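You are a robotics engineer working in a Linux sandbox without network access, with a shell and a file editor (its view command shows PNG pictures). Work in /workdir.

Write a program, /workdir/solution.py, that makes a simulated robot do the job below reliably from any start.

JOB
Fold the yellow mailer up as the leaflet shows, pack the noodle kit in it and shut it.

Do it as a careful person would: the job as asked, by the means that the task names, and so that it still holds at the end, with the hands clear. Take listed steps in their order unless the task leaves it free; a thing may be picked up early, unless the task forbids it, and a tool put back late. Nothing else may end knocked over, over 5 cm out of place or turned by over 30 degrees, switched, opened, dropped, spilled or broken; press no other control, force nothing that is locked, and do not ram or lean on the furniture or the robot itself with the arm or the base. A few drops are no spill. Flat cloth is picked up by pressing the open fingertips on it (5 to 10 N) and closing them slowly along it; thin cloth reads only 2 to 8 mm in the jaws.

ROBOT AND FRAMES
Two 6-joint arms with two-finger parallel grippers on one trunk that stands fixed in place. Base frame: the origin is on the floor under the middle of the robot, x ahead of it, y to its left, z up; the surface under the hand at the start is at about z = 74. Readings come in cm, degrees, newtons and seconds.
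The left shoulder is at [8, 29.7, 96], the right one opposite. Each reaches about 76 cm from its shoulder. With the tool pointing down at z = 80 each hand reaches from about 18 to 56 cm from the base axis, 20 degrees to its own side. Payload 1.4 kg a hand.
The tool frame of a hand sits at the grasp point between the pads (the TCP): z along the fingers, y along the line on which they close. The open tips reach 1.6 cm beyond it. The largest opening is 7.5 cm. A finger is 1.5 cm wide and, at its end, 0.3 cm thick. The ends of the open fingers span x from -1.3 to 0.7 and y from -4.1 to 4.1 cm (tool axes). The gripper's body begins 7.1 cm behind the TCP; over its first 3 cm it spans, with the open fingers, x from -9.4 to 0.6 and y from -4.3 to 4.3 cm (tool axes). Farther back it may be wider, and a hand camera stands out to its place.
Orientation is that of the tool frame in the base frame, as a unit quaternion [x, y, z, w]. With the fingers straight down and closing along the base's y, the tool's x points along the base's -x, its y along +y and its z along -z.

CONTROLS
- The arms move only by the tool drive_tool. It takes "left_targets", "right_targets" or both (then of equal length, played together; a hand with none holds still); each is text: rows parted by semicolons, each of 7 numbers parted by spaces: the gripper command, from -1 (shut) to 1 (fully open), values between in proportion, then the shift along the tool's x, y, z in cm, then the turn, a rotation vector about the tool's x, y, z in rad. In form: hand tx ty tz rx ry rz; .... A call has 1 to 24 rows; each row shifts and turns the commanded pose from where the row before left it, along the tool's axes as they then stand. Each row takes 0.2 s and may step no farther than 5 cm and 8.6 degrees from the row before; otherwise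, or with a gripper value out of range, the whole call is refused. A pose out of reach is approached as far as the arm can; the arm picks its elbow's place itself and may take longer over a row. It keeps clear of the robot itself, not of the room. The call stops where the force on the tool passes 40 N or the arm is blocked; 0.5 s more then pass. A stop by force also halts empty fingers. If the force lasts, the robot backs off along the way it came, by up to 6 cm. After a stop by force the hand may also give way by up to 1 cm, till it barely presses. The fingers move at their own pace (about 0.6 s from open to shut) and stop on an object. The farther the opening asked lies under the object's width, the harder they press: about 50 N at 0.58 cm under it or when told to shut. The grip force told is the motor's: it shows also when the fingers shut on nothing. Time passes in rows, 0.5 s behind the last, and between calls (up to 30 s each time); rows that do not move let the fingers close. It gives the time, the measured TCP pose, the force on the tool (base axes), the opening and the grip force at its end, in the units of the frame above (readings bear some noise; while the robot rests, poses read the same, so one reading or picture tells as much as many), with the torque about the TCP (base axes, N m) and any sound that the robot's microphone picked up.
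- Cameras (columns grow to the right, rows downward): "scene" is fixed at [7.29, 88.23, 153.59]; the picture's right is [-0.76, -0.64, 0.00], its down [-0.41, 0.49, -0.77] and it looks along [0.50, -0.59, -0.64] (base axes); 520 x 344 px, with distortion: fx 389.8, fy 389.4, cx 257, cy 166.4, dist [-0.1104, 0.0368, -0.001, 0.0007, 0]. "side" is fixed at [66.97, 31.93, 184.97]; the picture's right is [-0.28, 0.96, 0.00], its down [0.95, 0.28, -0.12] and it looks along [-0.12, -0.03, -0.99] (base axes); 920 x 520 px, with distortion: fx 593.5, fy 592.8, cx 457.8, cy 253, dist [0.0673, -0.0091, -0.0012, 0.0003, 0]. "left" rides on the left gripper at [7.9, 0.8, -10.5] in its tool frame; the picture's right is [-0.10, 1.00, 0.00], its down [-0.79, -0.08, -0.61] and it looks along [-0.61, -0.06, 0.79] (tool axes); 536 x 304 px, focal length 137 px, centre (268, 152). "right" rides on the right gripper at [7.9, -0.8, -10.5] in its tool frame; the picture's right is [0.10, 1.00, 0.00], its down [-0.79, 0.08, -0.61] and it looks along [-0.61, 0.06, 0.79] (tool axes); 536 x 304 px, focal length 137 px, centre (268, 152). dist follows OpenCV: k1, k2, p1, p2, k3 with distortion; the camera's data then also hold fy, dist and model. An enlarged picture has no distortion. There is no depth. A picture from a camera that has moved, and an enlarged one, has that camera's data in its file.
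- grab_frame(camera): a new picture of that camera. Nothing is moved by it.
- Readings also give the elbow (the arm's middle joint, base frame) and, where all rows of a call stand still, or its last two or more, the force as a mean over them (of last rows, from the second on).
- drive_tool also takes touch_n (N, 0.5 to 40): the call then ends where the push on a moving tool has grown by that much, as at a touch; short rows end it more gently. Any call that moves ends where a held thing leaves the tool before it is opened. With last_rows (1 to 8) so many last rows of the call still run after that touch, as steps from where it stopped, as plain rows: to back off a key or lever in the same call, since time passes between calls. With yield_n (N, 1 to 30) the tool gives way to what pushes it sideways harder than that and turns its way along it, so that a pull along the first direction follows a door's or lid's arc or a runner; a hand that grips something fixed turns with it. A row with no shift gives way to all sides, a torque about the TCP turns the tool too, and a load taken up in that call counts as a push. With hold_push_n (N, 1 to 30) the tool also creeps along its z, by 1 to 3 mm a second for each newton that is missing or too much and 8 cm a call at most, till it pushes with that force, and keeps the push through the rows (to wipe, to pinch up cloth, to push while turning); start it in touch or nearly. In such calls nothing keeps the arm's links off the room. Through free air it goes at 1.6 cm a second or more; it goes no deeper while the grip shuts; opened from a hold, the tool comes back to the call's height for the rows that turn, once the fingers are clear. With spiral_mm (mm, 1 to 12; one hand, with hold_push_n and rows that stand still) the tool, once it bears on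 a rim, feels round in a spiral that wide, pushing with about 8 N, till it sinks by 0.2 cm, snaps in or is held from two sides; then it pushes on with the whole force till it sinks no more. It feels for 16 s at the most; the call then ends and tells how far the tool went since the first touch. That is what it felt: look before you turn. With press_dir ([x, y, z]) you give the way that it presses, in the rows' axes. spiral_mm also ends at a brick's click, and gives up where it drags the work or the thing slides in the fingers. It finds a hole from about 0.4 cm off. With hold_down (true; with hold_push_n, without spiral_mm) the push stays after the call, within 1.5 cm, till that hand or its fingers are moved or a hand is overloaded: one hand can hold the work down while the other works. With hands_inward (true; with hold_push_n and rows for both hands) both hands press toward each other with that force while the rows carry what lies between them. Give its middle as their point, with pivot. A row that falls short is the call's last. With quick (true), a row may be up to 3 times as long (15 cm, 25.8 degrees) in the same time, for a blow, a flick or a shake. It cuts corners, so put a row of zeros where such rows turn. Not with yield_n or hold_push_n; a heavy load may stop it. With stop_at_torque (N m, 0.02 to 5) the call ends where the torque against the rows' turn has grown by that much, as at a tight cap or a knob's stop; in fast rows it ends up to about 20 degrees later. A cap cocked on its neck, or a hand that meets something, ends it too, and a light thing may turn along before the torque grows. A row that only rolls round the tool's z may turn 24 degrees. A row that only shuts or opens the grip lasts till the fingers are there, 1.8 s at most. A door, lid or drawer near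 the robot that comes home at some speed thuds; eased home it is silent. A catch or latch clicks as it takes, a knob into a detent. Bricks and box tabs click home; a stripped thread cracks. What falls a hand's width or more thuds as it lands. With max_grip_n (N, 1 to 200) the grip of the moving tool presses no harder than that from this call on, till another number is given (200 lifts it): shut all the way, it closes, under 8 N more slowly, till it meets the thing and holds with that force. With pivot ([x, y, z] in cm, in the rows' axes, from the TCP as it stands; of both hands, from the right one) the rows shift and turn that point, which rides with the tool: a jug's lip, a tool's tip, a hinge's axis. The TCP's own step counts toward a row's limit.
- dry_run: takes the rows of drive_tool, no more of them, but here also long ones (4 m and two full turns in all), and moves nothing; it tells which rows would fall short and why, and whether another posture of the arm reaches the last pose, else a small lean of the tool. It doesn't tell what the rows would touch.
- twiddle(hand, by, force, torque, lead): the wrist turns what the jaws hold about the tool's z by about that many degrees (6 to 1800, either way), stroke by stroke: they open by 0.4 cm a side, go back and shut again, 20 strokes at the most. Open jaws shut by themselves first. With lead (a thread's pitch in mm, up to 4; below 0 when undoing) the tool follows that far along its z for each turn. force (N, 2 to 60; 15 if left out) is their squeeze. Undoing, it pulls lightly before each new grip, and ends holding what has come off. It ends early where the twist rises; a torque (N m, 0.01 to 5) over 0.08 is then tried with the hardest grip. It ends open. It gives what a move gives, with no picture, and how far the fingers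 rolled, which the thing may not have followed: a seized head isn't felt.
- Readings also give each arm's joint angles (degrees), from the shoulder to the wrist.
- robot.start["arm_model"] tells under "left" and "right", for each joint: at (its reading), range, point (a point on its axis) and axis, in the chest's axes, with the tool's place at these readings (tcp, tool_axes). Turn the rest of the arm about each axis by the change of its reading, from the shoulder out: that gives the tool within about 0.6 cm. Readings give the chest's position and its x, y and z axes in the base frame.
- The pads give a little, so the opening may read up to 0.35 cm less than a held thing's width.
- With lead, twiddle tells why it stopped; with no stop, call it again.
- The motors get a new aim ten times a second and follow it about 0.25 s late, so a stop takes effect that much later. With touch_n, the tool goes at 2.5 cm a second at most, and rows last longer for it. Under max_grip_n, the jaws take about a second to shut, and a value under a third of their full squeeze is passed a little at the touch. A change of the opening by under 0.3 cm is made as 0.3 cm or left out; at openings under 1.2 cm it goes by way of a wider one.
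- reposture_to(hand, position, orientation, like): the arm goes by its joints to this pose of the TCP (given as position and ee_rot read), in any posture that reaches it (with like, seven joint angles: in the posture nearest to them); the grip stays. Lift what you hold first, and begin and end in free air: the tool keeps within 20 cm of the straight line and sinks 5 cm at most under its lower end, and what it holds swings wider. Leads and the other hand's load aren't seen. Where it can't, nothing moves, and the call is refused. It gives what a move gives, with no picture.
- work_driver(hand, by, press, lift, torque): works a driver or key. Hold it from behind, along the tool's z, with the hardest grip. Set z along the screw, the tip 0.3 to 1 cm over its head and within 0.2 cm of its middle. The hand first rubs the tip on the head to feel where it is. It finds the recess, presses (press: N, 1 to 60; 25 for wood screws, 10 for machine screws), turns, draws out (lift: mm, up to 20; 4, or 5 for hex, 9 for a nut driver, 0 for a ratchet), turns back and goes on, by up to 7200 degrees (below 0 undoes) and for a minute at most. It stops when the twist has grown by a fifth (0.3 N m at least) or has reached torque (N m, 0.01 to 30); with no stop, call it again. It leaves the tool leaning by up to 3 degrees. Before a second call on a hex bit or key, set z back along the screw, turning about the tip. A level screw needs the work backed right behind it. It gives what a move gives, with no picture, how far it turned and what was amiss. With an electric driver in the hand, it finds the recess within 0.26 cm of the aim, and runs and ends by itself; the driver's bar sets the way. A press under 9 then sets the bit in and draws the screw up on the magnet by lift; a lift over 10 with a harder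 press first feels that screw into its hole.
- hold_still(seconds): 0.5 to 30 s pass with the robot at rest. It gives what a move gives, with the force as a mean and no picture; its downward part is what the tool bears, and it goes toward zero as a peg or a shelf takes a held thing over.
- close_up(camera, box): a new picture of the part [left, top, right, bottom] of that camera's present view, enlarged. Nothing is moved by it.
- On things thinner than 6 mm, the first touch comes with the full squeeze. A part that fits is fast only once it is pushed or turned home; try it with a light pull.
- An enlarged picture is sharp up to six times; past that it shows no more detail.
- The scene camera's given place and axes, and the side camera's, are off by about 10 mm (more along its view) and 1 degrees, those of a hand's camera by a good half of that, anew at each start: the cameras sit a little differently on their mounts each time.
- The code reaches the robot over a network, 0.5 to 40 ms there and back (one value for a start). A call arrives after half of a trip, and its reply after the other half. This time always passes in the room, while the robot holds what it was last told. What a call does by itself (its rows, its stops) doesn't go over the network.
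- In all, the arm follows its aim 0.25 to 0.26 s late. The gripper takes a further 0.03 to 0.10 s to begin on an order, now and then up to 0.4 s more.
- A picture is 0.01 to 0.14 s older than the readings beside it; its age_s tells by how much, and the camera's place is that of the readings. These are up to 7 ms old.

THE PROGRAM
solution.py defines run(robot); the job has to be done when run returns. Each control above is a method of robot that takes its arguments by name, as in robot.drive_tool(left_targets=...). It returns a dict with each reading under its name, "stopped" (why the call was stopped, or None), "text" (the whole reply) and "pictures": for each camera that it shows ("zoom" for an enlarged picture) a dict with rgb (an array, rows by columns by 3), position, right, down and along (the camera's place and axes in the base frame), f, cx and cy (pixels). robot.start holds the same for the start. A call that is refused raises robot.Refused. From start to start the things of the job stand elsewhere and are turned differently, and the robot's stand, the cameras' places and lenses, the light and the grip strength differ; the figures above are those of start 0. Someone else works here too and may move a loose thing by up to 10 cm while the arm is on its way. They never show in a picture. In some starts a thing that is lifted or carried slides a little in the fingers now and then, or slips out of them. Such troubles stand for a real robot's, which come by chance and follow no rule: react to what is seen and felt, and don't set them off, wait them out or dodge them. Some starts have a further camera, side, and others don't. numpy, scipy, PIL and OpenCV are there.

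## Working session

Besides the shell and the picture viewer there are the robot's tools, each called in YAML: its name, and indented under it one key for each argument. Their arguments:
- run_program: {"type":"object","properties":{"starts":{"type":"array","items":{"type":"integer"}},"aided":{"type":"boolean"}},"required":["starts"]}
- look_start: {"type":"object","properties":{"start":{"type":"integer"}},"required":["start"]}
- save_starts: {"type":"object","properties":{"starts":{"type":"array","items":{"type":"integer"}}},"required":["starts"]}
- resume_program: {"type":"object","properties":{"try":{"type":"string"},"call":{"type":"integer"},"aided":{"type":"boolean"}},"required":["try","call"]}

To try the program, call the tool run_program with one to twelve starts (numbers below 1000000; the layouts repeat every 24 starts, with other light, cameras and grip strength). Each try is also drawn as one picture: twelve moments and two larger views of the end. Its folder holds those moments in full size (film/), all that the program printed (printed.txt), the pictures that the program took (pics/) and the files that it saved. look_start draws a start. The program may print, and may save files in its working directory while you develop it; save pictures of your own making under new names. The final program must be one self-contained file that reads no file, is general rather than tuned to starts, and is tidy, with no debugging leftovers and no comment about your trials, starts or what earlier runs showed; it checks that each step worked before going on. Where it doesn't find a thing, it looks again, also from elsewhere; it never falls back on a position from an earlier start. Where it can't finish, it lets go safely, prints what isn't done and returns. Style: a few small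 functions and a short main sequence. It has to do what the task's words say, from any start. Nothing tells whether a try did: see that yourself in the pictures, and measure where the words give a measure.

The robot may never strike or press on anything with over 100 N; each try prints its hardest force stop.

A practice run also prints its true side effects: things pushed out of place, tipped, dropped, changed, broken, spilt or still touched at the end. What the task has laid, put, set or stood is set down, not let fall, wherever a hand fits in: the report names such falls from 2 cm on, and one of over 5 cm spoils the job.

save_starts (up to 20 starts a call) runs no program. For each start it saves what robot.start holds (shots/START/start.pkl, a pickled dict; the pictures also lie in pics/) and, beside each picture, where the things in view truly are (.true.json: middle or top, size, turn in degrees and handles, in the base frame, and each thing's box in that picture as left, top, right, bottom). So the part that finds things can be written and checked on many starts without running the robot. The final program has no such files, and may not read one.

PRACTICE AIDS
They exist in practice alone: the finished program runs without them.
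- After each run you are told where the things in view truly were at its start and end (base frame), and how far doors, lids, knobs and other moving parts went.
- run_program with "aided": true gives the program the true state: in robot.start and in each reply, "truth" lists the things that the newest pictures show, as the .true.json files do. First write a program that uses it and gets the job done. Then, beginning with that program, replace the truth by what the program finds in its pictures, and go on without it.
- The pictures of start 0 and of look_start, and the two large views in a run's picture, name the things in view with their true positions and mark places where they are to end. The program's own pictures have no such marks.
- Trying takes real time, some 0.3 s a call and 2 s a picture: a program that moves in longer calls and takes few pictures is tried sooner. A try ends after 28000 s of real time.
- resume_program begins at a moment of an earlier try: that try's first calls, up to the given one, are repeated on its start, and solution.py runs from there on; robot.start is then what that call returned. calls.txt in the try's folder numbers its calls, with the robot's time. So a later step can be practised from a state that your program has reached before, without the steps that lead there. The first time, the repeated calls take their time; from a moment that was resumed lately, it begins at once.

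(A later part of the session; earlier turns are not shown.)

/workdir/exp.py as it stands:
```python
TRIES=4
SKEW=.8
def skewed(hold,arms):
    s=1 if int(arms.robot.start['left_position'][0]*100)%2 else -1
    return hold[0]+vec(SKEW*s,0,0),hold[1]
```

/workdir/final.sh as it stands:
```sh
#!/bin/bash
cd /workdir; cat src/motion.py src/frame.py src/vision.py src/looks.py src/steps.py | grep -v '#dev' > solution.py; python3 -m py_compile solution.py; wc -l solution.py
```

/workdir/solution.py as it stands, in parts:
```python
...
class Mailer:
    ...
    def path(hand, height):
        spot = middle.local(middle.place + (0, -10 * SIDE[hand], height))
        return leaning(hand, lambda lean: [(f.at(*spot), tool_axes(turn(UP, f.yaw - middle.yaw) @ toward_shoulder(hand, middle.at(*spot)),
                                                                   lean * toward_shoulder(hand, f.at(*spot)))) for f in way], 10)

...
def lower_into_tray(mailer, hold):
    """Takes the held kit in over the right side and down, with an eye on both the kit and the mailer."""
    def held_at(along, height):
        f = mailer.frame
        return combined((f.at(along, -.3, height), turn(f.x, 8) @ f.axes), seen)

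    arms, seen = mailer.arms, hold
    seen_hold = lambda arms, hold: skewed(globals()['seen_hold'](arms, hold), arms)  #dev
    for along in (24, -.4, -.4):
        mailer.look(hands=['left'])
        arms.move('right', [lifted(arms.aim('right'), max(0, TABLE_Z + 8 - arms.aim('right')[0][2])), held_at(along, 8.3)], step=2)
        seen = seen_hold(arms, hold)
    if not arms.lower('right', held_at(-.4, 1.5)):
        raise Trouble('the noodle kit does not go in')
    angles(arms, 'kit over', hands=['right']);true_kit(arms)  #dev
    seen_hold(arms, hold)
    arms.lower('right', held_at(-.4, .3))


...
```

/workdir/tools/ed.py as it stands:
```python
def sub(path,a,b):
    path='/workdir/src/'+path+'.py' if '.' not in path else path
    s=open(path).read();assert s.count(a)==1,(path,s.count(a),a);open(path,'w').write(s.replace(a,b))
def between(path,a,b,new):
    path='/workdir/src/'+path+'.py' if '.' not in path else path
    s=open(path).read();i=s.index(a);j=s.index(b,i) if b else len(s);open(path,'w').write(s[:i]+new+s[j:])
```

```bash
cd /workdir && awk '/== aside/{p=1} /== left up/{p=0} p' runs/150_start0/log.txt | cut -c1-170 | grep -v "^#[0-9]* ear:" | head -70
```

```text
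== aside @173 t=357
#177 LOOK 0.97 (39.6 21.0 274) err(-0.3 0.2 -0.5)
drag to [41.  1.] -86
touch 0.07 0.29
#189 dragged: M(40.8 4.3 -83 0)  | l(-6.4 0.8 0.2) lag(1.6 1.1 -0.5) F(-4 -3 10) | r(13.2 -1.4 0.1) lag(0.2 -0.2 -0.4) F(1 0 1) w0.04
#194 LOOK 0.97 (40.5 4.4 276) err(-0.3 0.1 -0.6)
drag to [41.  1.] -39
touch 0.18 0.01
#207 dragged: M(39.4 0.9 -58 0)  | l(-8.7 2.8 0.2) lag(-2.5 -2.6 -0.4) F(3 6 11) | r(10.7 -0.0 -0.0) lag(0.2 1.5 -0.5) F(-1 -1 9)
#212 LOOK 0.95 (39.1 1.1 302) err(-0.3 0.2 -0.5)
drag to [41.  1.] -13
touch 0.19 0.04
#224 dragged: M(40.9 0.5 -20 0)  | l(-6.6 7.8 0.2) lag(-3.0 -0.1 -0.4) F(5 1 10) | r(6.9 -6.6 0.0) lag(0.2 0.3 -0.6) F(0 1 7) w0.04
#229 LOOK 0.99 (40.5 0.7 340) err(-0.4 0.2 -0.8)
drag to [41.  1.] 5
touch 0.18 0.06
#241 dragged: M(40.2 0.6 -8 0)  | l(-2.7 9.8 0.3) lag(-3.6 0.6 -0.5) F(6 0 8) | r(4.4 -8.7 -0.0) lag(1.1 0.2 -0.5) F(-0 1 6)
#246 LOOK 0.98 (39.8 0.9 352) err(-0.4 0.3 -0.0)
drag to [41.  1.] 5
touch 0.20 0.03
#258 dragged: M(40.5 0.7 -6 0)  | l(-1.2 10.0 0.2) lag(-2.9 0.5 -0.4) F(4 0 10) | r(2.8 -9.4 -0.0) lag(1.4 0.6 -0.4) F(-1 -0 9)
#263 LOOK 0.96 (40.1 0.9 353) err(-0.4 0.2 -0.5)
drag to [41.  1.] 5
touch 0.17 -0.00
#275 dragged: M(40.7 0.7 -4 0)  | l(-1.0 10.1 0.2) lag(-3.3 0.6 -0.5) F(5 -1 8) | r(2.2 -9.7 -0.0) lag(1.8 0.7 -0.5) F(-4 -2 5) w0.04
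#280 LOOK 0.95 (40.3 0.8 356) err(-0.4 0.1 -0.2)
drag to [41.  1.] 5
touch 0.24 -0.01
#292 dragged: M(40.8 0.8 -2 0)  | l(-0.6 10.0 0.2) lag(-3.1 1.1 -0.4) F(5 -2 8) | r(1.4 -9.9 -0.1) lag(2.2 0.7 -0.4) F(-4 -1 7)
#297 LOOK 0.95 (40.4 1.0 358) err(-0.4 0.2 -0.3)
touch left 0.30
#315 pried 45 3 2.5 table -0.24: M(40.9 2.3 -2 41) ba=41 fr=14  | r(2.2 -8.9 13.3) lag(0.3 2.7 -0.1) F(-1 -7 4)
#320 under: M(40.8 0.9 -2 14) ba=14 fr=1  | r(3.0 -9.6 1.3) lag(0.1 -0.2 -0.1) F(-0 -0 2)
touch left 0.44
#331 swept: M(41.4 0.9 -1 0) fr=66  | r(2.4 -8.3 3.2) lag(-0.0 0.4 0.9) F(-2 -3 -2)
#338 LOOK 0.91 (41.0 1.1 358) err(-0.4 0.0 -0.6) ba=14/14 fr=27/30
== raise @338 t=613
touch right 0.11
#349 under: fr=29  | l(0.1 30.1 0.6) lag(-0.1 -0.0 0.6) F(1 1 -2)
#360 swept: ba=127  | l(-0.2 4.5 3.5) lag(-0.2 0.1 0.2) F(0 2 1)
#366 over 142 tip 142: LBea=-15 RBea=-15 ba=145 li=-2  | l(-0.2 3.5 2.5) lag(-0.2 -0.1 0.1) F(0 3 5)
#372 LOOK 1.00 (40.9 0.9 358) err(-0.5 0.1 -0.9) ba=84/84 RBea=-8/-2
== back @372 t=687
touch left 0.64
#380 under: LBea=-2 RBea=-2 ba=84 li=0  | r(2.6 -11.2 1.3) lag(0.1 -0.1 -0.1) F(-0 -1 1)
#384 swept: fr=116  | r(2.8 -5.0 3.5) lag(0.0 0.2 0.4) F(1 -2 -0)
#392 over 146 tip 143: LFea=-11 RFea=-11 fr=143  | r(2.8 -3.5 2.3) lag(0.0 0.4 0.1) F(-1 -4 5)
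#399 LOOK 1.00 (41.1 1.1 358) err(-0.5 0.1 -0.7) fr=86/85 RBea=-6/-2
== front @399 t=755
#406 LOOK 1.04 (41.9 -0.6 -89) err(-0.3 -0.1 -0.3)
#442 LOOK 0.95 (41.8 -0.4 -90) err(-0.4 0.1 -0.0) ba=73/75? RBea=86/90 RFea=100/101
== right ears @442 t=846
#448 LOOK 0.98 (41.7 -0.1 -91) err(-0.6 0.3 -1.4) fr=91/87
#484 LOOK 0.96 (42.0 -0.3 -90) err(-0.3 -0.0 -0.4) LBea=85/89 LFea=90/89
== left ears @484 t=931
#490 LOOK 0.96 (41.9 -0.1 -91) err(-0.5 0.3 -1.4) fr=94/90
#494 under: M(41.9 -0.5 -90 17) LBea=89 fr=74  | l(-22.0 -1.4 0.7) lag(-0.1 -0.1 0.5) F(-0 1 -1)
#501 swept: M(41.8 -0.8 -90 0) Lsi=76 fr=91  | l(-12.2 -1.6 4.6) lag(-0.1 -0.0 0.3) F(-2 0 -0)
#508 LOOK 0.99 (41.5 -0.7 -91) err(-0.3 0.1 -0.6) fr=90/86? Lsi=34/34
```

```bash
cd /workdir && python3 - <<'E'
import sys;sys.path.insert(0,'tools')
from ed import *
sub('steps',"""    seen_hold = lambda arms, hold: skewed(globals()['seen_hold'](arms, hold), arms)  #dev
""","")
E
echo "TRIES=4" > exp.py; rm -rf src_150; cp -r src src_150; ./final.sh; grep -n -E "note\(|angles\(|true_kit|compare|#dev|VERBOSE" solution.py; python3 -m pyflakes solution.py 2>/dev/null | head
```

```text
1376 solution.py
```

run_program:
  starts: [53,54,55,56,57,58,59,60,61,62,63,64]

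```text
start 53: the program ran to its end; ended at 1134 s after 548 calls; force stops 0; side effects: none; picture: runs/151_start53/film.png
truly, at the start (base frame, cm): yellow mailer middle [47.0, 17.9, 74.1], turned -79.0 degrees; noodle kit middle [55.2, -10.6, 76.0], turned 151.0 degrees; yellow mailer inside top [47.4, 18.0, 74.2], turned -79.0 degrees; yellow mailer left front ear middle [35.0, 29.1, 74.1], turned to -0.0 degrees (shut 90.0, open 0.0); yellow mailer front wall middle [37.5, 16.0, 74.1], turned to 0.0 degrees (shut 90.0, open 0.0); yellow mailer left outer wall middle [44.3, 31.4, 74.1], turned to 0.0 degrees (shut 90.0, open 0.0); yellow mailer left wall top middle [43.6, 34.6, 74.1], turned to 0.0 degrees (shut 90.0, open 0.0); yellow mailer left inner wall middle [43.0, 37.9, 74.1], turned to 0.0 degrees (shut 90.0, open 0.0); yellow mailer right front ear middle [40.3, 3.0, 74.1], turned to -0.0 degrees (shut 90.0, open 0.0); yellow mailer left back ear middle [53.7, 32.9, 74.1], turned to 0.0 degrees (shut 90.0, open 0.0); yellow mailer back wall middle [56.5, 19.9, 74.1], turned to -0.0 degrees (shut 90.0, open 0.0); yellow mailer right outer wall middle [49.7, 4.5, 74.1], turned to 0.0 degrees (shut 90.0, open 0.0); yellow mailer right wall top middle [50.4, 1.3, 74.1], turned to -0.0 degrees (shut 90.0, open 0.0); yellow mailer right back ear middle [59.0, 6.8, 74.1], turned to 0.0 degrees (shut 90.0, open 0.0); yellow mailer right inner wall middle [51.0, -2.0, 74.1], turned to -0.0 degrees (shut 90.0, open 0.0); yellow mailer left lid wing middle [63.7, 33.7, 74.1], turned to 0.0 degrees (shut 90.0, open 0.0)
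truly, at the end (base frame, cm): yellow mailer middle [43.3, -0.2, 74.1], turned -89.0 degrees; noodle kit middle [42.6, 0.1, 76.1], turned -89.0 degrees; yellow mailer inside top [43.7, -0.2, 74.2], turned -89.0 degrees; yellow mailer left wall top middle [43.2, 10.2, 80.3], turned to 87.6 degrees (shut 90.0, open 0.0); yellow mailer right wall top middle [43.5, -10.5, 80.3], turned to 86.8 degrees (shut 90.0, open 0.0); yellow mailer left outer wall middle [43.2, 10.4, 77.2], turned to 89.6 degrees (shut 90.0, open 0.0); yellow mailer left lid wing middle [43.1, 9.5, 77.7], turned to 91.0 degrees (shut 90.0, open 0.0); yellow mailer left back ear middle [46.8, 10.3, 77.0], turned to 89.6 degrees (shut 90.0, open 0.0); yellow mailer left inner wall middle [43.2, 9.9, 77.3], turned to 91.7 degrees (shut 90.0, open 0.0); yellow mailer right outer wall middle [43.5, -10.8, 77.2], turned to 89.6 degrees (shut 90.0, open 0.0); yellow mailer right lid wing middle [43.4, -9.9, 77.7], turned to 91.2 degrees (shut 90.0, open 0.0); yellow mailer right inner wall middle [43.5, -10.2, 77.3], turned to 92.5 degrees (shut 90.0, open 0.0); yellow mailer right back ear middle [47.1, -10.5, 77.0], turned to 89.6 degrees (shut 90.0, open 0.0); yellow mailer left front ear middle [39.5, 10.2, 77.1], turned to 89.6 degrees (shut 90.0, open 0.0); yellow mailer right front ear middle [39.8, -10.6, 77.1], turned to 89.6 degrees (shut 90.0, open 0.0); yellow mailer lid middle [43.4, -0.2, 80.1], turned to 91.5 degrees (shut 90.0, open 0.0)
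truly, parts that move: yellow mailer left front ear turns from 90 (shut) to 0 (open) degrees: -0 at the start, -12.2 to 152.3 on the way, 89.6 at the end; yellow mailer front wall turns from 90 (shut) to 0 (open) degrees: 0 at the start, 0 to 144 on the way, 89.4 at the end; yellow mailer left outer wall turns from 90 (shut) to 0 (open) degrees: 0 at the start, 0 to 90.4 on the way, 89.6 at the end; yellow mailer left wall top turns from 90 (shut) to 0 (open) degrees: 0 at the start, -0.7 to 103.5 on the way, 87.6 at the end; yellow mailer left inner wall turns from 90 (shut) to 0 (open) degrees: 0 at the start, -0.8 to 108.9 on the way, 91.7 at the end; yellow mailer right front ear turns from 90 (shut) to 0 (open) degrees: -0 at the start, -12.2 to 152.1 on the way, 89.6 at the end; yellow mailer left back ear turns from 90 (shut) to 0 (open) degrees: 0 at the start, -22.6 to 150.8 on the way, 89.6 at the end; yellow mailer back wall turns from 90 (shut) to 0 (open) degrees: -0 at the start, -0 to 147.3 on the way, 90.4 at the end
The noodle kit is packed and the mailer is shut.

start 54: the program ran to its end; ended at 1343 s after 677 calls; force stops 0; side effects: none; picture: runs/151_start54/film.png
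truly, at the start (base frame, cm): yellow mailer middle [43.7, 12.8, 74.1], turned -121.0 degrees; noodle kit middle [40.1, -17.8, 75.9], turned 86.0 degrees; yellow mailer inside top [44.1, 12.6, 74.2], turned -121.0 degrees; yellow mailer front wall middle [35.5, 17.9, 74.1], turned to 0.0 degrees (shut 90.0, open 0.0); yellow mailer right front ear middle [28.7, 6.4, 74.1], turned to -0.0 degrees (shut 90.0, open 0.0); yellow mailer left front ear middle [42.5, 29.2, 74.1], turned to -0.0 degrees (shut 90.0, open 0.0); yellow mailer right outer wall middle [36.6, 1.1, 74.1], turned to 0.0 degrees (shut 90.0, open 0.0); yellow mailer left outer wall middle [50.8, 24.6, 74.1], turned to 0.0 degrees (shut 90.0, open 0.0); yellow mailer right wall top middle [34.9, -1.7, 74.1], turned to 0.0 degrees (shut 90.0, open 0.0); yellow mailer back wall middle [52.0, 7.8, 74.1], turned to -0.0 degrees (shut 90.0, open 0.0); yellow mailer left wall top middle [52.6, 27.4, 74.1], turned to 0.0 degrees (shut 90.0, open 0.0); yellow mailer right inner wall middle [33.2, -4.5, 74.1], turned to 0.0 degrees (shut 90.0, open 0.0); yellow mailer right back ear middle [45.0, -3.5, 74.1], turned to 0.0 degrees (shut 90.0, open 0.0); yellow mailer left inner wall middle [54.3, 30.2, 74.1], turned to 0.0 degrees (shut 90.0, open 0.0); yellow mailer left back ear middle [58.8, 19.3, 74.1], turned to 0.0 degrees (shut 90.0, open 0.0); yellow mailer lid middle [60.2, 2.9, 74.1], turned to 0.0 degrees (shut 90.0, open 0.0)
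truly, at the end (base frame, cm): yellow mailer middle [43.3, 0.3, 74.1], turned -87.0 degrees; noodle kit middle [43.0, 0.1, 76.1], turned 93.0 degrees; yellow mailer inside top [43.7, 0.3, 74.2], turned -87.0 degrees; yellow mailer left wall top middle [42.8, 10.6, 80.3], turned to 86.7 degrees (shut 90.0, open 0.0); yellow mailer right wall top middle [43.8, -10.1, 80.3], turned to 88.2 degrees (shut 90.0, open 0.0); yellow mailer left outer wall middle [42.8, 10.9, 77.2], turned to 89.6 degrees (shut 90.0, open 0.0); yellow mailer left back ear middle [46.5, 10.8, 77.0], turned to 89.6 degrees (shut 90.0, open 0.0); yellow mailer left lid wing middle [42.8, 10.0, 77.7], turned to 90.3 degrees (shut 90.0, open 0.0); yellow mailer left inner wall middle [42.9, 10.4, 77.3], turned to 92.7 degrees (shut 90.0, open 0.0); yellow mailer right outer wall middle [43.8, -10.3, 77.2], turned to 89.6 degrees (shut 90.0, open 0.0); yellow mailer right lid wing middle [43.7, -9.4, 77.7], turned to 91.0 degrees (shut 90.0, open 0.0); yellow mailer right inner wall middle [43.8, -9.8, 77.3], turned to 91.1 degrees (shut 90.0, open 0.0); yellow mailer left front ear middle [39.2, 10.5, 77.1], turned to 89.6 degrees (shut 90.0, open 0.0); yellow mailer right back ear middle [47.4, -9.9, 77.0], turned to 89.6 degrees (shut 90.0, open 0.0); yellow mailer right front ear middle [40.1, -10.2, 77.1], turned to 89.6 degrees (shut 90.0, open 0.0); yellow mailer lid middle [43.4, 0.3, 80.1], turned to 91.5 degrees (shut 90.0, open 0.0)
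truly, parts that move: yellow mailer front wall turns from 90 (shut) to 0 (open) degrees: 0 at the start, -0.3 to 140.9 on the way, 89.4 at the end; yellow mailer right front ear turns from 90 (shut) to 0 (open) degrees: -0 at the start, -6.2 to 151.7 on the way, 89.6 at the end; yellow mailer left front ear turns from 90 (shut) to 0 (open) degrees: -0 at the start, -6.2 to 151.6 on the way, 89.6 at the end; yellow mailer right outer wall turns from 90 (shut) to 0 (open) degrees: 0 at the start, 0 to 90.4 on the way, 89.6 at the end; yellow mailer left outer wall turns from 90 (shut) to 0 (open) degrees: 0 at the start, 0 to 90.4 on the way, 89.6 at the end; yellow mailer right wall top turns from 90 (shut) to 0 (open) degrees: 0 at the start, 0 to 103.4 on the way, 88.2 at the end; yellow mailer back wall turns from 90 (shut) to 0 (open) degrees: -0 at the start, -0 to 146 on the way, 90.3 at the end; yellow mailer left wall top turns from 90 (shut) to 0 (open) degrees: 0 at the start, -0.4 to 103.1 on the way, 86.7 at the end
The noodle kit is packed and the mailer is shut.

start 55: the program ran to its end; ended at 1237 s after 605 calls; force stops 0; side effects: none; picture: runs/151_start55/film.png
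truly, at the start (base frame, cm): yellow mailer middle [45.9, 27.1, 74.1], turned -62.0 degrees; noodle kit middle [55.8, -16.2, 75.9], turned -62.0 degrees; yellow mailer inside top [46.2, 27.2, 74.2], turned -62.0 degrees; yellow mailer left front ear middle [31.1, 34.3, 74.1], turned to -0.0 degrees (shut 90.0, open 0.0); yellow mailer left outer wall middle [39.4, 39.1, 74.1], turned to 0.0 degrees (shut 90.0, open 0.0); yellow mailer left wall top middle [37.8, 42.1, 74.1], turned to 0.0 degrees (shut 90.0, open 0.0); yellow mailer left inner wall middle [36.2, 45.0, 74.1], turned to 0.0 degrees (shut 90.0, open 0.0); yellow mailer front wall middle [37.3, 22.5, 74.1], turned to 0.0 degrees (shut 90.0, open 0.0); yellow mailer left back ear middle [48.0, 43.3, 74.1], turned to 0.0 degrees (shut 90.0, open 0.0); yellow mailer back wall middle [54.4, 31.7, 74.1], turned to -0.0 degrees (shut 90.0, open 0.0); yellow mailer left lid wing middle [57.3, 47.0, 74.1], turned to 0.0 degrees (shut 90.0, open 0.0); yellow mailer right front ear middle [43.7, 10.8, 74.1], turned to -0.0 degrees (shut 90.0, open 0.0); yellow mailer right outer wall middle [52.3, 15.0, 74.1], turned to 0.0 degrees (shut 90.0, open 0.0); yellow mailer lid middle [62.8, 36.2, 74.1], turned to 0.0 degrees (shut 90.0, open 0.0); yellow mailer right back ear middle [60.6, 19.9, 74.1], turned to 0.0 degrees (shut 90.0, open 0.0); yellow mailer right wall top middle [53.9, 12.1, 74.1], turned to 0.0 degrees (shut 90.0, open 0.0)
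truly, at the end (base frame, cm): yellow mailer middle [43.3, 0.1, 74.1], turned -90.0 degrees; noodle kit middle [42.8, 0.6, 76.1], turned 90.0 degrees; yellow mailer inside top [43.7, 0.1, 74.2], turned -90.0 degrees; yellow mailer left wall top middle [43.3, 10.5, 80.3], turned to 87.4 degrees (shut 90.0, open 0.0); yellow mailer right wall top middle [43.3, -10.3, 80.3], turned to 86.8 degrees (shut 90.0, open 0.0); yellow mailer left outer wall middle [43.3, 10.7, 77.2], turned to 89.6 degrees (shut 90.0, open 0.0); yellow mailer left lid wing middle [43.2, 9.8, 77.7], turned to 90.3 degrees (shut 90.0, open 0.0); yellow mailer left inner wall middle [43.3, 10.2, 77.3], turned to 92.0 degrees (shut 90.0, open 0.0); yellow mailer left back ear middle [46.9, 10.5, 77.0], turned to 89.6 degrees (shut 90.0, open 0.0); yellow mailer right outer wall middle [43.3, -10.5, 77.2], turned to 89.6 degrees (shut 90.0, open 0.0); yellow mailer right lid wing middle [43.2, -9.6, 77.7], turned to 90.4 degrees (shut 90.0, open 0.0); yellow mailer right inner wall middle [43.3, -10.0, 77.3], turned to 92.5 degrees (shut 90.0, open 0.0); yellow mailer right back ear middle [46.9, -10.3, 77.0], turned to 89.6 degrees (shut 90.0, open 0.0); yellow mailer left front ear middle [39.6, 10.5, 77.1], turned to 89.6 degrees (shut 90.0, open 0.0); yellow mailer right front ear middle [39.6, -10.3, 77.1], turned to 89.6 degrees (shut 90.0, open 0.0); yellow mailer lid middle [43.4, 0.1, 80.1], turned to 91.5 degrees (shut 90.0, open 0.0)
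truly, parts that move: yellow mailer left front ear turns from 90 (shut) to 0 (open) degrees: -0 at the start, -12.3 to 152.5 on the way, 89.6 at the end; yellow mailer left outer wall turns from 90 (shut) to 0 (open) degrees: 0 at the start, 0 to 90.4 on the way, 89.6 at the end; yellow mailer left wall top turns from 90 (shut) to 0 (open) degrees: 0 at the start, 0 to 103.5 on the way, 87.4 at the end; yellow mailer left inner wall turns from 90 (shut) to 0 (open) degrees: 0 at the start, 0 to 103.1 on the way, 92 at the end; yellow mailer front wall turns from 90 (shut) to 0 (open) degrees: 0 at the start, 0 to 144 on the way, 89.4 at the end; yellow mailer left back ear turns from 90 (shut) to 0 (open) degrees: 0 at the start, -21.3 to 153.5 on the way, 89.6 at the end; yellow mailer back wall turns from 90 (shut) to 0 (open) degrees: -0 at the start, -0 to 146.9 on the way, 90.3 at the end; yellow mailer left lid wing turns from 90 (shut) to 0 (open) degrees: 0 at the start, -17.6 to 152.2 on the way, 90.3 at the end
The noodle kit is packed and the mailer is shut.

start 56: the program ran to its end; ended at 1192 s after 563 calls; force stops 0; side effects: none; picture: runs/151_start56/film.png
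truly, at the start (base frame, cm): yellow mailer middle [46.5, 18.0, 74.1], turned -129.0 degrees; noodle kit middle [46.7, -17.4, 75.9], turned 162.0 degrees; yellow mailer inside top [46.8, 17.7, 74.2], turned -129.0 degrees; yellow mailer right inner wall middle [33.6, 2.3, 74.1], turned to 0.0 degrees (shut 90.0, open 0.0); yellow mailer right wall top middle [35.7, 4.8, 74.1], turned to 0.0 degrees (shut 90.0, open 0.0); yellow mailer front wall middle [39.0, 24.1, 74.1], turned to 0.0 degrees (shut 90.0, open 0.0); yellow mailer right outer wall middle [37.8, 7.4, 74.1], turned to 0.0 degrees (shut 90.0, open 0.0); yellow mailer right front ear middle [30.6, 13.8, 74.1], turned to -0.0 degrees (shut 90.0, open 0.0); yellow mailer right back ear middle [45.4, 1.6, 74.1], turned to 0.0 degrees (shut 90.0, open 0.0); yellow mailer left front ear middle [47.5, 34.3, 74.1], turned to -0.0 degrees (shut 90.0, open 0.0); yellow mailer right lid wing middle [53.9, -3.8, 74.1], turned to 0.0 degrees (shut 90.0, open 0.0); yellow mailer left outer wall middle [55.2, 28.5, 74.1], turned to 0.0 degrees (shut 90.0, open 0.0); yellow mailer back wall middle [54.0, 11.8, 74.1], turned to -0.0 degrees (shut 90.0, open 0.0); yellow mailer left wall top middle [57.3, 31.1, 74.1], turned to 0.0 degrees (shut 90.0, open 0.0); yellow mailer left inner wall middle [59.4, 33.7, 74.1], turned to 0.0 degrees (shut 90.0, open 0.0); yellow mailer left back ear middle [62.3, 22.2, 74.1], turned to 0.0 degrees (shut 90.0, open 0.0)
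truly, at the end (base frame, cm): yellow mailer middle [43.2, 0.3, 74.1], turned -89.0 degrees; noodle kit middle [42.8, 0.3, 76.1], turned -87.0 degrees; yellow mailer inside top [43.6, 0.3, 74.2], turned -89.0 degrees; yellow mailer left wall top middle [42.9, 10.7, 80.3], turned to 88.1 degrees (shut 90.0, open 0.0); yellow mailer right wall top middle [43.4, -10.1, 80.3], turned to 86.9 degrees (shut 90.0, open 0.0); yellow mailer left outer wall middle [42.9, 10.9, 77.2], turned to 89.6 degrees (shut 90.0, open 0.0); yellow mailer left lid wing middle [42.9, 10.0, 77.7], turned to 90.9 degrees (shut 90.0, open 0.0); yellow mailer left back ear middle [46.6, 10.7, 77.0], turned to 89.6 degrees (shut 90.0, open 0.0); yellow mailer left inner wall middle [42.9, 10.4, 77.3], turned to 91.2 degrees (shut 90.0, open 0.0); yellow mailer right outer wall middle [43.4, -10.3, 77.2], turned to 89.6 degrees (shut 90.0, open 0.0); yellow mailer right lid wing middle [43.3, -9.4, 77.7], turned to 91.3 degrees (shut 90.0, open 0.0); yellow mailer right inner wall middle [43.4, -9.8, 77.3], turned to 92.4 degrees (shut 90.0, open 0.0); yellow mailer left front ear middle [39.3, 10.6, 77.1], turned to 89.6 degrees (shut 90.0, open 0.0); yellow mailer right back ear middle [47.0, -10.0, 77.0], turned to 89.6 degrees (shut 90.0, open 0.0); yellow mailer right front ear middle [39.8, -10.2, 77.1], turned to 89.6 degrees (shut 90.0, open 0.0); yellow mailer lid middle [43.3, 0.3, 80.1], turned to 91.4 degrees (shut 90.0, open 0.0)
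truly, parts that move: yellow mailer right inner wall turns from 90 (shut) to 0 (open) degrees: 0 at the start, -0.8 to 106.3 on the way, 92.4 at the end; yellow mailer right wall top turns from 90 (shut) to 0 (open) degrees: 0 at the start, -0.7 to 103.3 on the way, 86.9 at the end; yellow mailer front wall turns from 90 (shut) to 0 (open) degrees: 0 at the start, 0 to 147.3 on the way, 89.4 at the end; yellow mailer right outer wall turns from 90 (shut) to 0 (open) degrees: 0 at the start, 0 to 90.4 on the way, 89.6 at the end; yellow mailer right front ear turns from 90 (shut) to 0 (open) degrees: -0 at the start, -22.5 to 151.2 on the way, 89.6 at the end; yellow mailer right back ear turns from 90 (shut) to 0 (open) degrees: 0 at the start, -19.1 to 147.2 on the way, 89.6 at the end; yellow mailer left front ear turns from 90 (shut) to 0 (open) degrees: -0 at the start, -22.5 to 161 on the way, 89.6 at the end; yellow mailer right lid wing turns from 90 (shut) to 0 (open) degrees: 0 at the start, -16.9 to 154 on the way, 91.3 at the end
The noodle kit is packed and the mailer is shut.

start 57: the program ran to its end; ended at 1170 s after 563 calls; force stops 0; side effects: none; picture: runs/151_start57/film.png
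truly, at the start (base frame, cm): yellow mailer middle [35.9, 21.6, 74.1], turned -93.0 degrees; noodle kit middle [43.6, -23.1, 75.9], turned 57.0 degrees; yellow mailer inside top [36.3, 21.6, 74.2], turned -93.0 degrees; yellow mailer right inner wall middle [35.0, 1.3, 74.1], turned to 0.0 degrees (shut 90.0, open 0.0); yellow mailer right wall top middle [35.2, 4.6, 74.1], turned to 0.0 degrees (shut 90.0, open 0.0); yellow mailer front wall middle [26.3, 22.0, 74.1], turned to 0.0 degrees (shut 90.0, open 0.0); yellow mailer right front ear middle [25.8, 8.7, 74.1], turned to -0.0 degrees (shut 90.0, open 0.0); yellow mailer right outer wall middle [35.3, 7.9, 74.1], turned to 0.0 degrees (shut 90.0, open 0.0); yellow mailer back wall middle [45.6, 21.2, 74.1], turned to -0.0 degrees (shut 90.0, open 0.0); yellow mailer left outer wall middle [36.5, 35.3, 74.1], turned to 0.0 degrees (shut 90.0, open 0.0); yellow mailer left front ear middle [27.0, 35.3, 74.1], turned to -0.0 degrees (shut 90.0, open 0.0); yellow mailer left wall top middle [36.7, 38.6, 74.1], turned to 0.0 degrees (shut 90.0, open 0.0); yellow mailer left back ear middle [46.0, 34.5, 74.1], turned to 0.0 degrees (shut 90.0, open 0.0); yellow mailer right back ear middle [44.9, 7.9, 74.1], turned to 0.0 degrees (shut 90.0, open 0.0); yellow mailer left inner wall middle [36.8, 41.9, 74.1], turned to 0.0 degrees (shut 90.0, open 0.0); yellow mailer lid middle [55.2, 20.7, 74.1], turned to 0.0 degrees (shut 90.0, open 0.0)
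truly, at the end (base frame, cm): yellow mailer middle [43.3, 0.6, 74.1], turned -91.0 degrees; noodle kit middle [43.0, 0.4, 76.1], turned 88.0 degrees; yellow mailer inside top [43.7, 0.6, 74.2], turned -91.0 degrees; yellow mailer left wall top middle [43.6, 11.0, 80.3], turned to 87.0 degrees (shut 90.0, open 0.0); yellow mailer right wall top middle [43.1, -9.7, 80.3], turned to 87.9 degrees (shut 90.0, open 0.0); yellow mailer left outer wall middle [43.6, 11.2, 77.2], turned to 89.6 degrees (shut 90.0, open 0.0); yellow mailer left lid wing middle [43.5, 10.4, 77.7], turned to 90.6 degrees (shut 90.0, open 0.0); yellow mailer left inner wall middle [43.6, 10.7, 77.3], turned to 92.3 degrees (shut 90.0, open 0.0); yellow mailer left back ear middle [47.2, 10.9, 77.0], turned to 89.6 degrees (shut 90.0, open 0.0); yellow mailer left front ear middle [39.9, 11.1, 77.1], turned to 89.6 degrees (shut 90.0, open 0.0); yellow mailer right outer wall middle [43.1, -10.0, 77.2], turned to 89.6 degrees (shut 90.0, open 0.0); yellow mailer right back ear middle [46.7, -9.8, 77.0], turned to 89.6 degrees (shut 90.0, open 0.0); yellow mailer right lid wing middle [43.0, -9.0, 77.7], turned to 91.5 degrees (shut 90.0, open 0.0); yellow mailer right inner wall middle [43.1, -9.4, 77.3], turned to 91.4 degrees (shut 90.0, open 0.0); yellow mailer right front ear middle [39.4, -9.6, 77.1], turned to 89.6 degrees (shut 90.0, open 0.0); yellow mailer lid middle [43.4, 0.6, 80.1], turned to 91.4 degrees (shut 90.0, open 0.0)
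truly, parts that move: yellow mailer right inner wall turns from 90 (shut) to 0 (open) degrees: 0 at the start, -1 to 101.7 on the way, 91.4 at the end; yellow mailer right wall top turns from 90 (shut) to 0 (open) degrees: 0 at the start, -1 to 103.4 on the way, 87.9 at the end; yellow mailer front wall turns from 90 (shut) to 0 (open) degrees: 0 at the start, 0 to 144.8 on the way, 89.4 at the end; yellow mailer right front ear turns from 90 (shut) to 0 (open) degrees: -0 at the start, -13.8 to 151.9 on the way, 89.6 at the end; yellow mailer right outer wall turns from 90 (shut) to 0 (open) degrees: 0 at the start, 0 to 90.4 on the way, 89.6 at the end; yellow mailer back wall turns from 90 (shut) to 0 (open) degrees: -0 at the start, -0 to 149.6 on the way, 90.4 at the end; yellow mailer left outer wall turns from 90 (shut) to 0 (open) degrees: 0 at the start, 0 to 90.4 on the way, 89.6 at the end; yellow mailer left front ear turns from 90 (shut) to 0 (open) degrees: -0 at the start, -13.8 to 151.1 on the way, 89.6 at the end
The noodle kit is packed and the mailer is shut.

start 58: the program ran to its end; ended at 1113 s after 564 calls; force stops 0; side effects: none; picture: runs/151_start58/film.png
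truly, at the start (base frame, cm): yellow mailer middle [37.1, 2.7, 74.1], turned -106.0 degrees; noodle kit middle [67.0, -23.2, 75.9], turned 130.0 degrees; yellow mailer inside top [37.5, 2.6, 74.2], turned -106.0 degrees; yellow mailer front wall middle [27.8, 5.3, 74.1], turned to 0.0 degrees (shut 90.0, open 0.0); yellow mailer left front ear middle [31.5, 18.1, 74.1], turned to -0.0 degrees (shut 90.0, open 0.0); yellow mailer left outer wall middle [40.8, 15.9, 74.1], turned to 0.0 degrees (shut 90.0, open 0.0); yellow mailer left wall top middle [41.7, 19.1, 74.1], turned to 0.0 degrees (shut 90.0, open 0.0); yellow mailer right inner wall middle [31.6, -16.9, 74.1], turned to 0.0 degrees (shut 90.0, open 0.0); yellow mailer right wall top middle [32.5, -13.7, 74.1], turned to 0.0 degrees (shut 90.0, open 0.0); yellow mailer left inner wall middle [42.6, 22.3, 74.1], turned to 0.0 degrees (shut 90.0, open 0.0); yellow mailer back wall middle [46.4, 0.1, 74.1], turned to -0.0 degrees (shut 90.0, open 0.0); yellow mailer right outer wall middle [33.4, -10.5, 74.1], turned to 0.0 degrees (shut 90.0, open 0.0); yellow mailer left back ear middle [49.9, 12.9, 74.1], turned to 0.0 degrees (shut 90.0, open 0.0); yellow mailer right front ear middle [24.3, -7.5, 74.1], turned to -0.0 degrees (shut 90.0, open 0.0); yellow mailer right back ear middle [42.7, -12.7, 74.1], turned to 0.0 degrees (shut 90.0, open 0.0); yellow mailer lid middle [55.6, -2.5, 74.1], turned to 0.0 degrees (shut 90.0, open 0.0)
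truly, at the end (base frame, cm): yellow mailer middle [42.9, 0.2, 74.1], turned -88.0 degrees; noodle kit middle [42.5, 0.1, 76.1], turned -89.0 degrees; yellow mailer inside top [43.3, 0.2, 74.2], turned -88.0 degrees; yellow mailer left wall top middle [42.6, 10.5, 80.3], turned to 86.9 degrees (shut 90.0, open 0.0); yellow mailer right wall top middle [43.2, -10.2, 80.3], turned to 88.0 degrees (shut 90.0, open 0.0); yellow mailer right outer wall middle [43.2, -10.4, 77.2], turned to 89.6 degrees (shut 90.0, open 0.0); yellow mailer left outer wall middle [42.6, 10.8, 77.2], turned to 89.6 degrees (shut 90.0, open 0.0); yellow mailer left lid wing middle [42.5, 9.9, 77.7], turned to 89.1 degrees (shut 90.0, open 0.0); yellow mailer right lid wing middle [43.0, -9.6, 77.7], turned to 89.9 degrees (shut 90.0, open 0.0); yellow mailer left back ear middle [46.2, 10.6, 77.0], turned to 89.6 degrees (shut 90.0, open 0.0); yellow mailer right inner wall middle [43.1, -9.9, 77.3], turned to 91.3 degrees (shut 90.0, open 0.0); yellow mailer left inner wall middle [42.6, 10.3, 77.3], turned to 92.4 degrees (shut 90.0, open 0.0); yellow mailer right back ear middle [46.8, -10.1, 77.0], turned to 89.6 degrees (shut 90.0, open 0.0); yellow mailer left front ear middle [38.9, 10.4, 77.1], turned to 89.6 degrees (shut 90.0, open 0.0); yellow mailer lid middle [42.9, 0.2, 80.1], turned to 91.4 degrees (shut 90.0, open 0.0); yellow mailer back wall middle [49.5, 0.3, 77.2], turned to 90.4 degrees (shut 90.0, open 0.0)
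truly, parts that move: yellow mailer front wall turns from 90 (shut) to 0 (open) degrees: 0 at the start, -0.4 to 144.6 on the way, 89.4 at the end; yellow mailer left front ear turns from 90 (shut) to 0 (open) degrees: -0 at the start, -13.5 to 151.9 on the way, 89.6 at the end; yellow mailer left outer wall turns from 90 (shut) to 0 (open) degrees: 0 at the start, 0 to 90.4 on the way, 89.6 at the end; yellow mailer left wall top turns from 90 (shut) to 0 (open) degrees: 0 at the start, 0 to 101.6 on the way, 86.9 at the end; yellow mailer right inner wall turns from 90 (shut) to 0 (open) degrees: 0 at the start, 0 to 117.1 on the way, 91.3 at the end; yellow mailer right wall top turns from 90 (shut) to 0 (open) degrees: 0 at the start, 0 to 103.6 on the way, 88 at the end; yellow mailer left inner wall turns from 90 (shut) to 0 (open) degrees: 0 at the start, 0 to 108.4 on the way, 92.4 at the end; yellow mailer back wall turns from 90 (shut) to 0 (open) degrees: -0 at the start, -0 to 144.4 on the way, 90.4 at the end
The noodle kit is packed and the mailer is shut.

start 59: the program ran to its end; ended at 1198 s after 583 calls; force stops 0; side effects: none; picture: runs/151_start59/film.png
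truly, at the start (base frame, cm): yellow mailer middle [44.4, 31.5, 74.1], turned -133.0 degrees; noodle kit middle [50.0, -8.9, 75.9], turned 174.0 degrees; yellow mailer inside top [44.7, 31.2, 74.2], turned -133.0 degrees; yellow mailer front wall middle [37.3, 38.1, 74.1], turned to 0.0 degrees (shut 90.0, open 0.0); yellow mailer right front ear middle [28.4, 28.2, 74.1], turned to -0.0 degrees (shut 90.0, open 0.0); yellow mailer right outer wall middle [35.1, 21.4, 74.1], turned to 0.0 degrees (shut 90.0, open 0.0); yellow mailer right wall top middle [32.8, 19.0, 74.1], turned to 0.0 degrees (shut 90.0, open 0.0); yellow mailer right inner wall middle [30.6, 16.6, 74.1], turned to 0.0 degrees (shut 90.0, open 0.0); yellow mailer left front ear middle [46.5, 47.7, 74.1], turned to -0.0 degrees (shut 90.0, open 0.0); yellow mailer back wall middle [51.5, 24.8, 74.1], turned to -0.0 degrees (shut 90.0, open 0.0); yellow mailer right back ear middle [42.3, 15.2, 74.1], turned to 0.0 degrees (shut 90.0, open 0.0); yellow mailer left outer wall middle [53.8, 41.5, 74.1], turned to 0.0 degrees (shut 90.0, open 0.0); yellow mailer left wall top middle [56.0, 43.9, 74.1], turned to 0.0 degrees (shut 90.0, open 0.0); yellow mailer left back ear middle [60.5, 34.7, 74.1], turned to 0.0 degrees (shut 90.0, open 0.0); yellow mailer left inner wall middle [58.3, 46.3, 74.1], turned to 0.0 degrees (shut 90.0, open 0.0); yellow mailer lid middle [58.5, 18.3, 74.1], turned to 0.0 degrees (shut 90.0, open 0.0)
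truly, at the end (base frame, cm): yellow mailer middle [42.5, 0.1, 74.1], turned -92.0 degrees; noodle kit middle [42.1, 0.1, 76.1], turned -91.0 degrees; yellow mailer inside top [42.9, 0.1, 74.2], turned -92.0 degrees; yellow mailer left wall top middle [42.8, 10.5, 80.3], turned to 87.6 degrees (shut 90.0, open 0.0); yellow mailer right wall top middle [42.3, -10.3, 80.3], turned to 87.1 degrees (shut 90.0, open 0.0); yellow mailer left outer wall middle [42.8, 10.7, 77.2], turned to 89.6 degrees (shut 90.0, open 0.0); yellow mailer left lid wing middle [42.7, 9.8, 77.7], turned to 90.6 degrees (shut 90.0, open 0.0); yellow mailer left back ear middle [46.4, 10.4, 77.0], turned to 89.6 degrees (shut 90.0, open 0.0); yellow mailer left inner wall middle [42.8, 10.2, 77.3], turned to 91.7 degrees (shut 90.0, open 0.0); yellow mailer right outer wall middle [42.3, -10.5, 77.2], turned to 89.6 degrees (shut 90.0, open 0.0); yellow mailer right back ear middle [45.9, -10.3, 77.0], turned to 89.6 degrees (shut 90.0, open 0.0); yellow mailer right lid wing middle [42.2, -9.6, 77.7], turned to 90.5 degrees (shut 90.0, open 0.0); yellow mailer right inner wall middle [42.3, -10.0, 77.3], turned to 92.2 degrees (shut 90.0, open 0.0); yellow mailer left front ear middle [39.2, 10.6, 77.1], turned to 89.6 degrees (shut 90.0, open 0.0); yellow mailer right front ear middle [38.6, -10.1, 77.1], turned to 89.6 degrees (shut 90.0, open 0.0); yellow mailer lid middle [42.6, 0.1, 80.1], turned to 91.5 degrees (shut 90.0, open 0.0)
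truly, parts that move: yellow mailer front wall turns from 90 (shut) to 0 (open) degrees: 0 at the start, 0 to 141.4 on the way, 89.4 at the end; yellow mailer right front ear turns from 90 (shut) to 0 (open) degrees: -0 at the start, -7 to 152.4 on the way, 89.6 at the end; yellow mailer right outer wall turns from 90 (shut) to 0 (open) degrees: 0 at the start, 0 to 90.4 on the way, 89.6 at the end; yellow mailer right wall top turns from 90 (shut) to 0 (open) degrees: 0 at the start, -0.1 to 103.6 on the way, 87.1 at the end; yellow mailer right inner wall turns from 90 (shut) to 0 (open) degrees: 0 at the start, -0.1 to 106.6 on the way, 92.2 at the end; yellow mailer left front ear turns from 90 (shut) to 0 (open) degrees: -0 at the start, -7 to 151.6 on the way, 89.6 at the end; yellow mailer back wall turns from 90 (shut) to 0 (open) degrees: -0 at the start, -0 to 146.8 on the way, 90.3 at the end; yellow mailer right back ear turns from 90 (shut) to 0 (open) degrees: 0 at the start, -21 to 150.1 on the way, 89.6 at the end
The noodle kit is packed and the mailer is shut.

start 60: the program ran to its end; ended at 1118 s after 534 calls; force stops 0; side effects: none; picture: runs/151_start60/film.png
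truly, at the start (base frame, cm): yellow mailer middle [47.0, 31.4, 74.1], turned 19.0 degrees; noodle kit middle [46.6, -10.5, 75.9], turned 66.0 degrees; yellow mailer inside top [46.9, 31.8, 74.2], turned 19.0 degrees; yellow mailer left inner wall middle [27.8, 24.9, 74.1], turned to 0.0 degrees (shut 90.0, open 0.0); yellow mailer left wall top middle [30.9, 26.0, 74.1], turned to 0.0 degrees (shut 90.0, open 0.0); yellow mailer left back ear middle [31.4, 36.2, 74.1], turned to 0.0 degrees (shut 90.0, open 0.0); yellow mailer left outer wall middle [34.1, 27.1, 74.1], turned to 0.0 degrees (shut 90.0, open 0.0); yellow mailer left lid wing middle [29.3, 46.1, 74.1], turned to 0.0 degrees (shut 90.0, open 0.0); yellow mailer left front ear middle [37.5, 18.1, 74.1], turned to -0.0 degrees (shut 90.0, open 0.0); yellow mailer back wall middle [43.9, 40.6, 74.1], turned to -0.0 degrees (shut 90.0, open 0.0); yellow mailer lid middle [40.9, 49.7, 74.1], turned to 0.0 degrees (shut 90.0, open 0.0); yellow mailer front wall middle [50.1, 22.3, 74.1], turned to 0.0 degrees (shut 90.0, open 0.0); yellow mailer tuck flap middle [37.9, 58.5, 74.1], turned to -0.0 degrees (shut 90.0, open 0.0); yellow mailer right back ear middle [56.6, 44.7, 74.1], turned to 0.0 degrees (shut 90.0, open 0.0); yellow mailer right outer wall middle [60.0, 35.8, 74.1], turned to 0.0 degrees (shut 90.0, open 0.0); yellow mailer right lid wing middle [52.3, 53.8, 74.1], turned to 0.0 degrees (shut 90.0, open 0.0)
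truly, at the end (base frame, cm): yellow mailer middle [43.1, -0.1, 74.1], turned -91.0 degrees; noodle kit middle [42.9, 0.1, 76.1], turned 89.0 degrees; yellow mailer inside top [43.5, -0.1, 74.2], turned -91.0 degrees; yellow mailer left wall top middle [43.2, 10.3, 80.3], turned to 87.9 degrees (shut 90.0, open 0.0); yellow mailer right wall top middle [43.0, -10.5, 80.3], turned to 87.6 degrees (shut 90.0, open 0.0); yellow mailer left outer wall middle [43.2, 10.5, 77.2], turned to 89.6 degrees (shut 90.0, open 0.0); yellow mailer left lid wing middle [43.1, 9.6, 77.7], turned to 91.1 degrees (shut 90.0, open 0.0); yellow mailer left inner wall middle [43.2, 10.0, 77.3], turned to 91.5 degrees (shut 90.0, open 0.0); yellow mailer left back ear middle [46.9, 10.2, 77.0], turned to 89.6 degrees (shut 90.0, open 0.0); yellow mailer right outer wall middle [43.0, -10.7, 77.2], turned to 89.6 degrees (shut 90.0, open 0.0); yellow mailer right lid wing middle [42.9, -9.8, 77.7], turned to 91.6 degrees (shut 90.0, open 0.0); yellow mailer left front ear middle [39.6, 10.3, 77.1], turned to 89.6 degrees (shut 90.0, open 0.0); yellow mailer right back ear middle [46.7, -10.5, 77.0], turned to 89.6 degrees (shut 90.0, open 0.0); yellow mailer right inner wall middle [43.0, -10.2, 77.3], turned to 91.8 degrees (shut 90.0, open 0.0); yellow mailer right front ear middle [39.4, -10.4, 77.1], turned to 89.6 degrees (shut 90.0, open 0.0); yellow mailer lid middle [43.2, -0.1, 80.1], turned to 91.5 degrees (shut 90.0, open 0.0)
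truly, parts that move: yellow mailer left inner wall turns from 90 (shut) to 0 (open) degrees: 0 at the start, -0.9 to 113.6 on the way, 91.5 at the end; yellow mailer left wall top turns from 90 (shut) to 0 (open) degrees: 0 at the start, -0.8 to 103.7 on the way, 87.9 at the end; yellow mailer left back ear turns from 90 (shut) to 0 (open) degrees: 0 at the start, -33.4 to 149.7 on the way, 89.6 at the end; yellow mailer left outer wall turns from 90 (shut) to 0 (open) degrees: 0 at the start, 0 to 90.4 on the way, 89.6 at the end; yellow mailer left lid wing turns from 90 (shut) to 0 (open) degrees: 0 at the start, -16.8 to 153.5 on the way, 91.1 at the end; yellow mailer left front ear turns from 90 (shut) to 0 (open) degrees: -0 at the start, -1.7 to 149.4 on the way, 89.6 at the end; yellow mailer back wall turns from 90 (shut) to 0 (open) degrees: -0 at the start, -0 to 151.5 on the way, 90.3 at the end; yellow mailer lid turns from 90 (shut) to 0 (open) degrees: 0 at the start, -8.1 to 91.5 on the way, 91.5 at the end
The noodle kit is packed and the mailer is shut.

start 61: the program ran to its end; ended at 1104 s after 529 calls; force stops 0; side effects: none; picture: runs/151_start61/film.png
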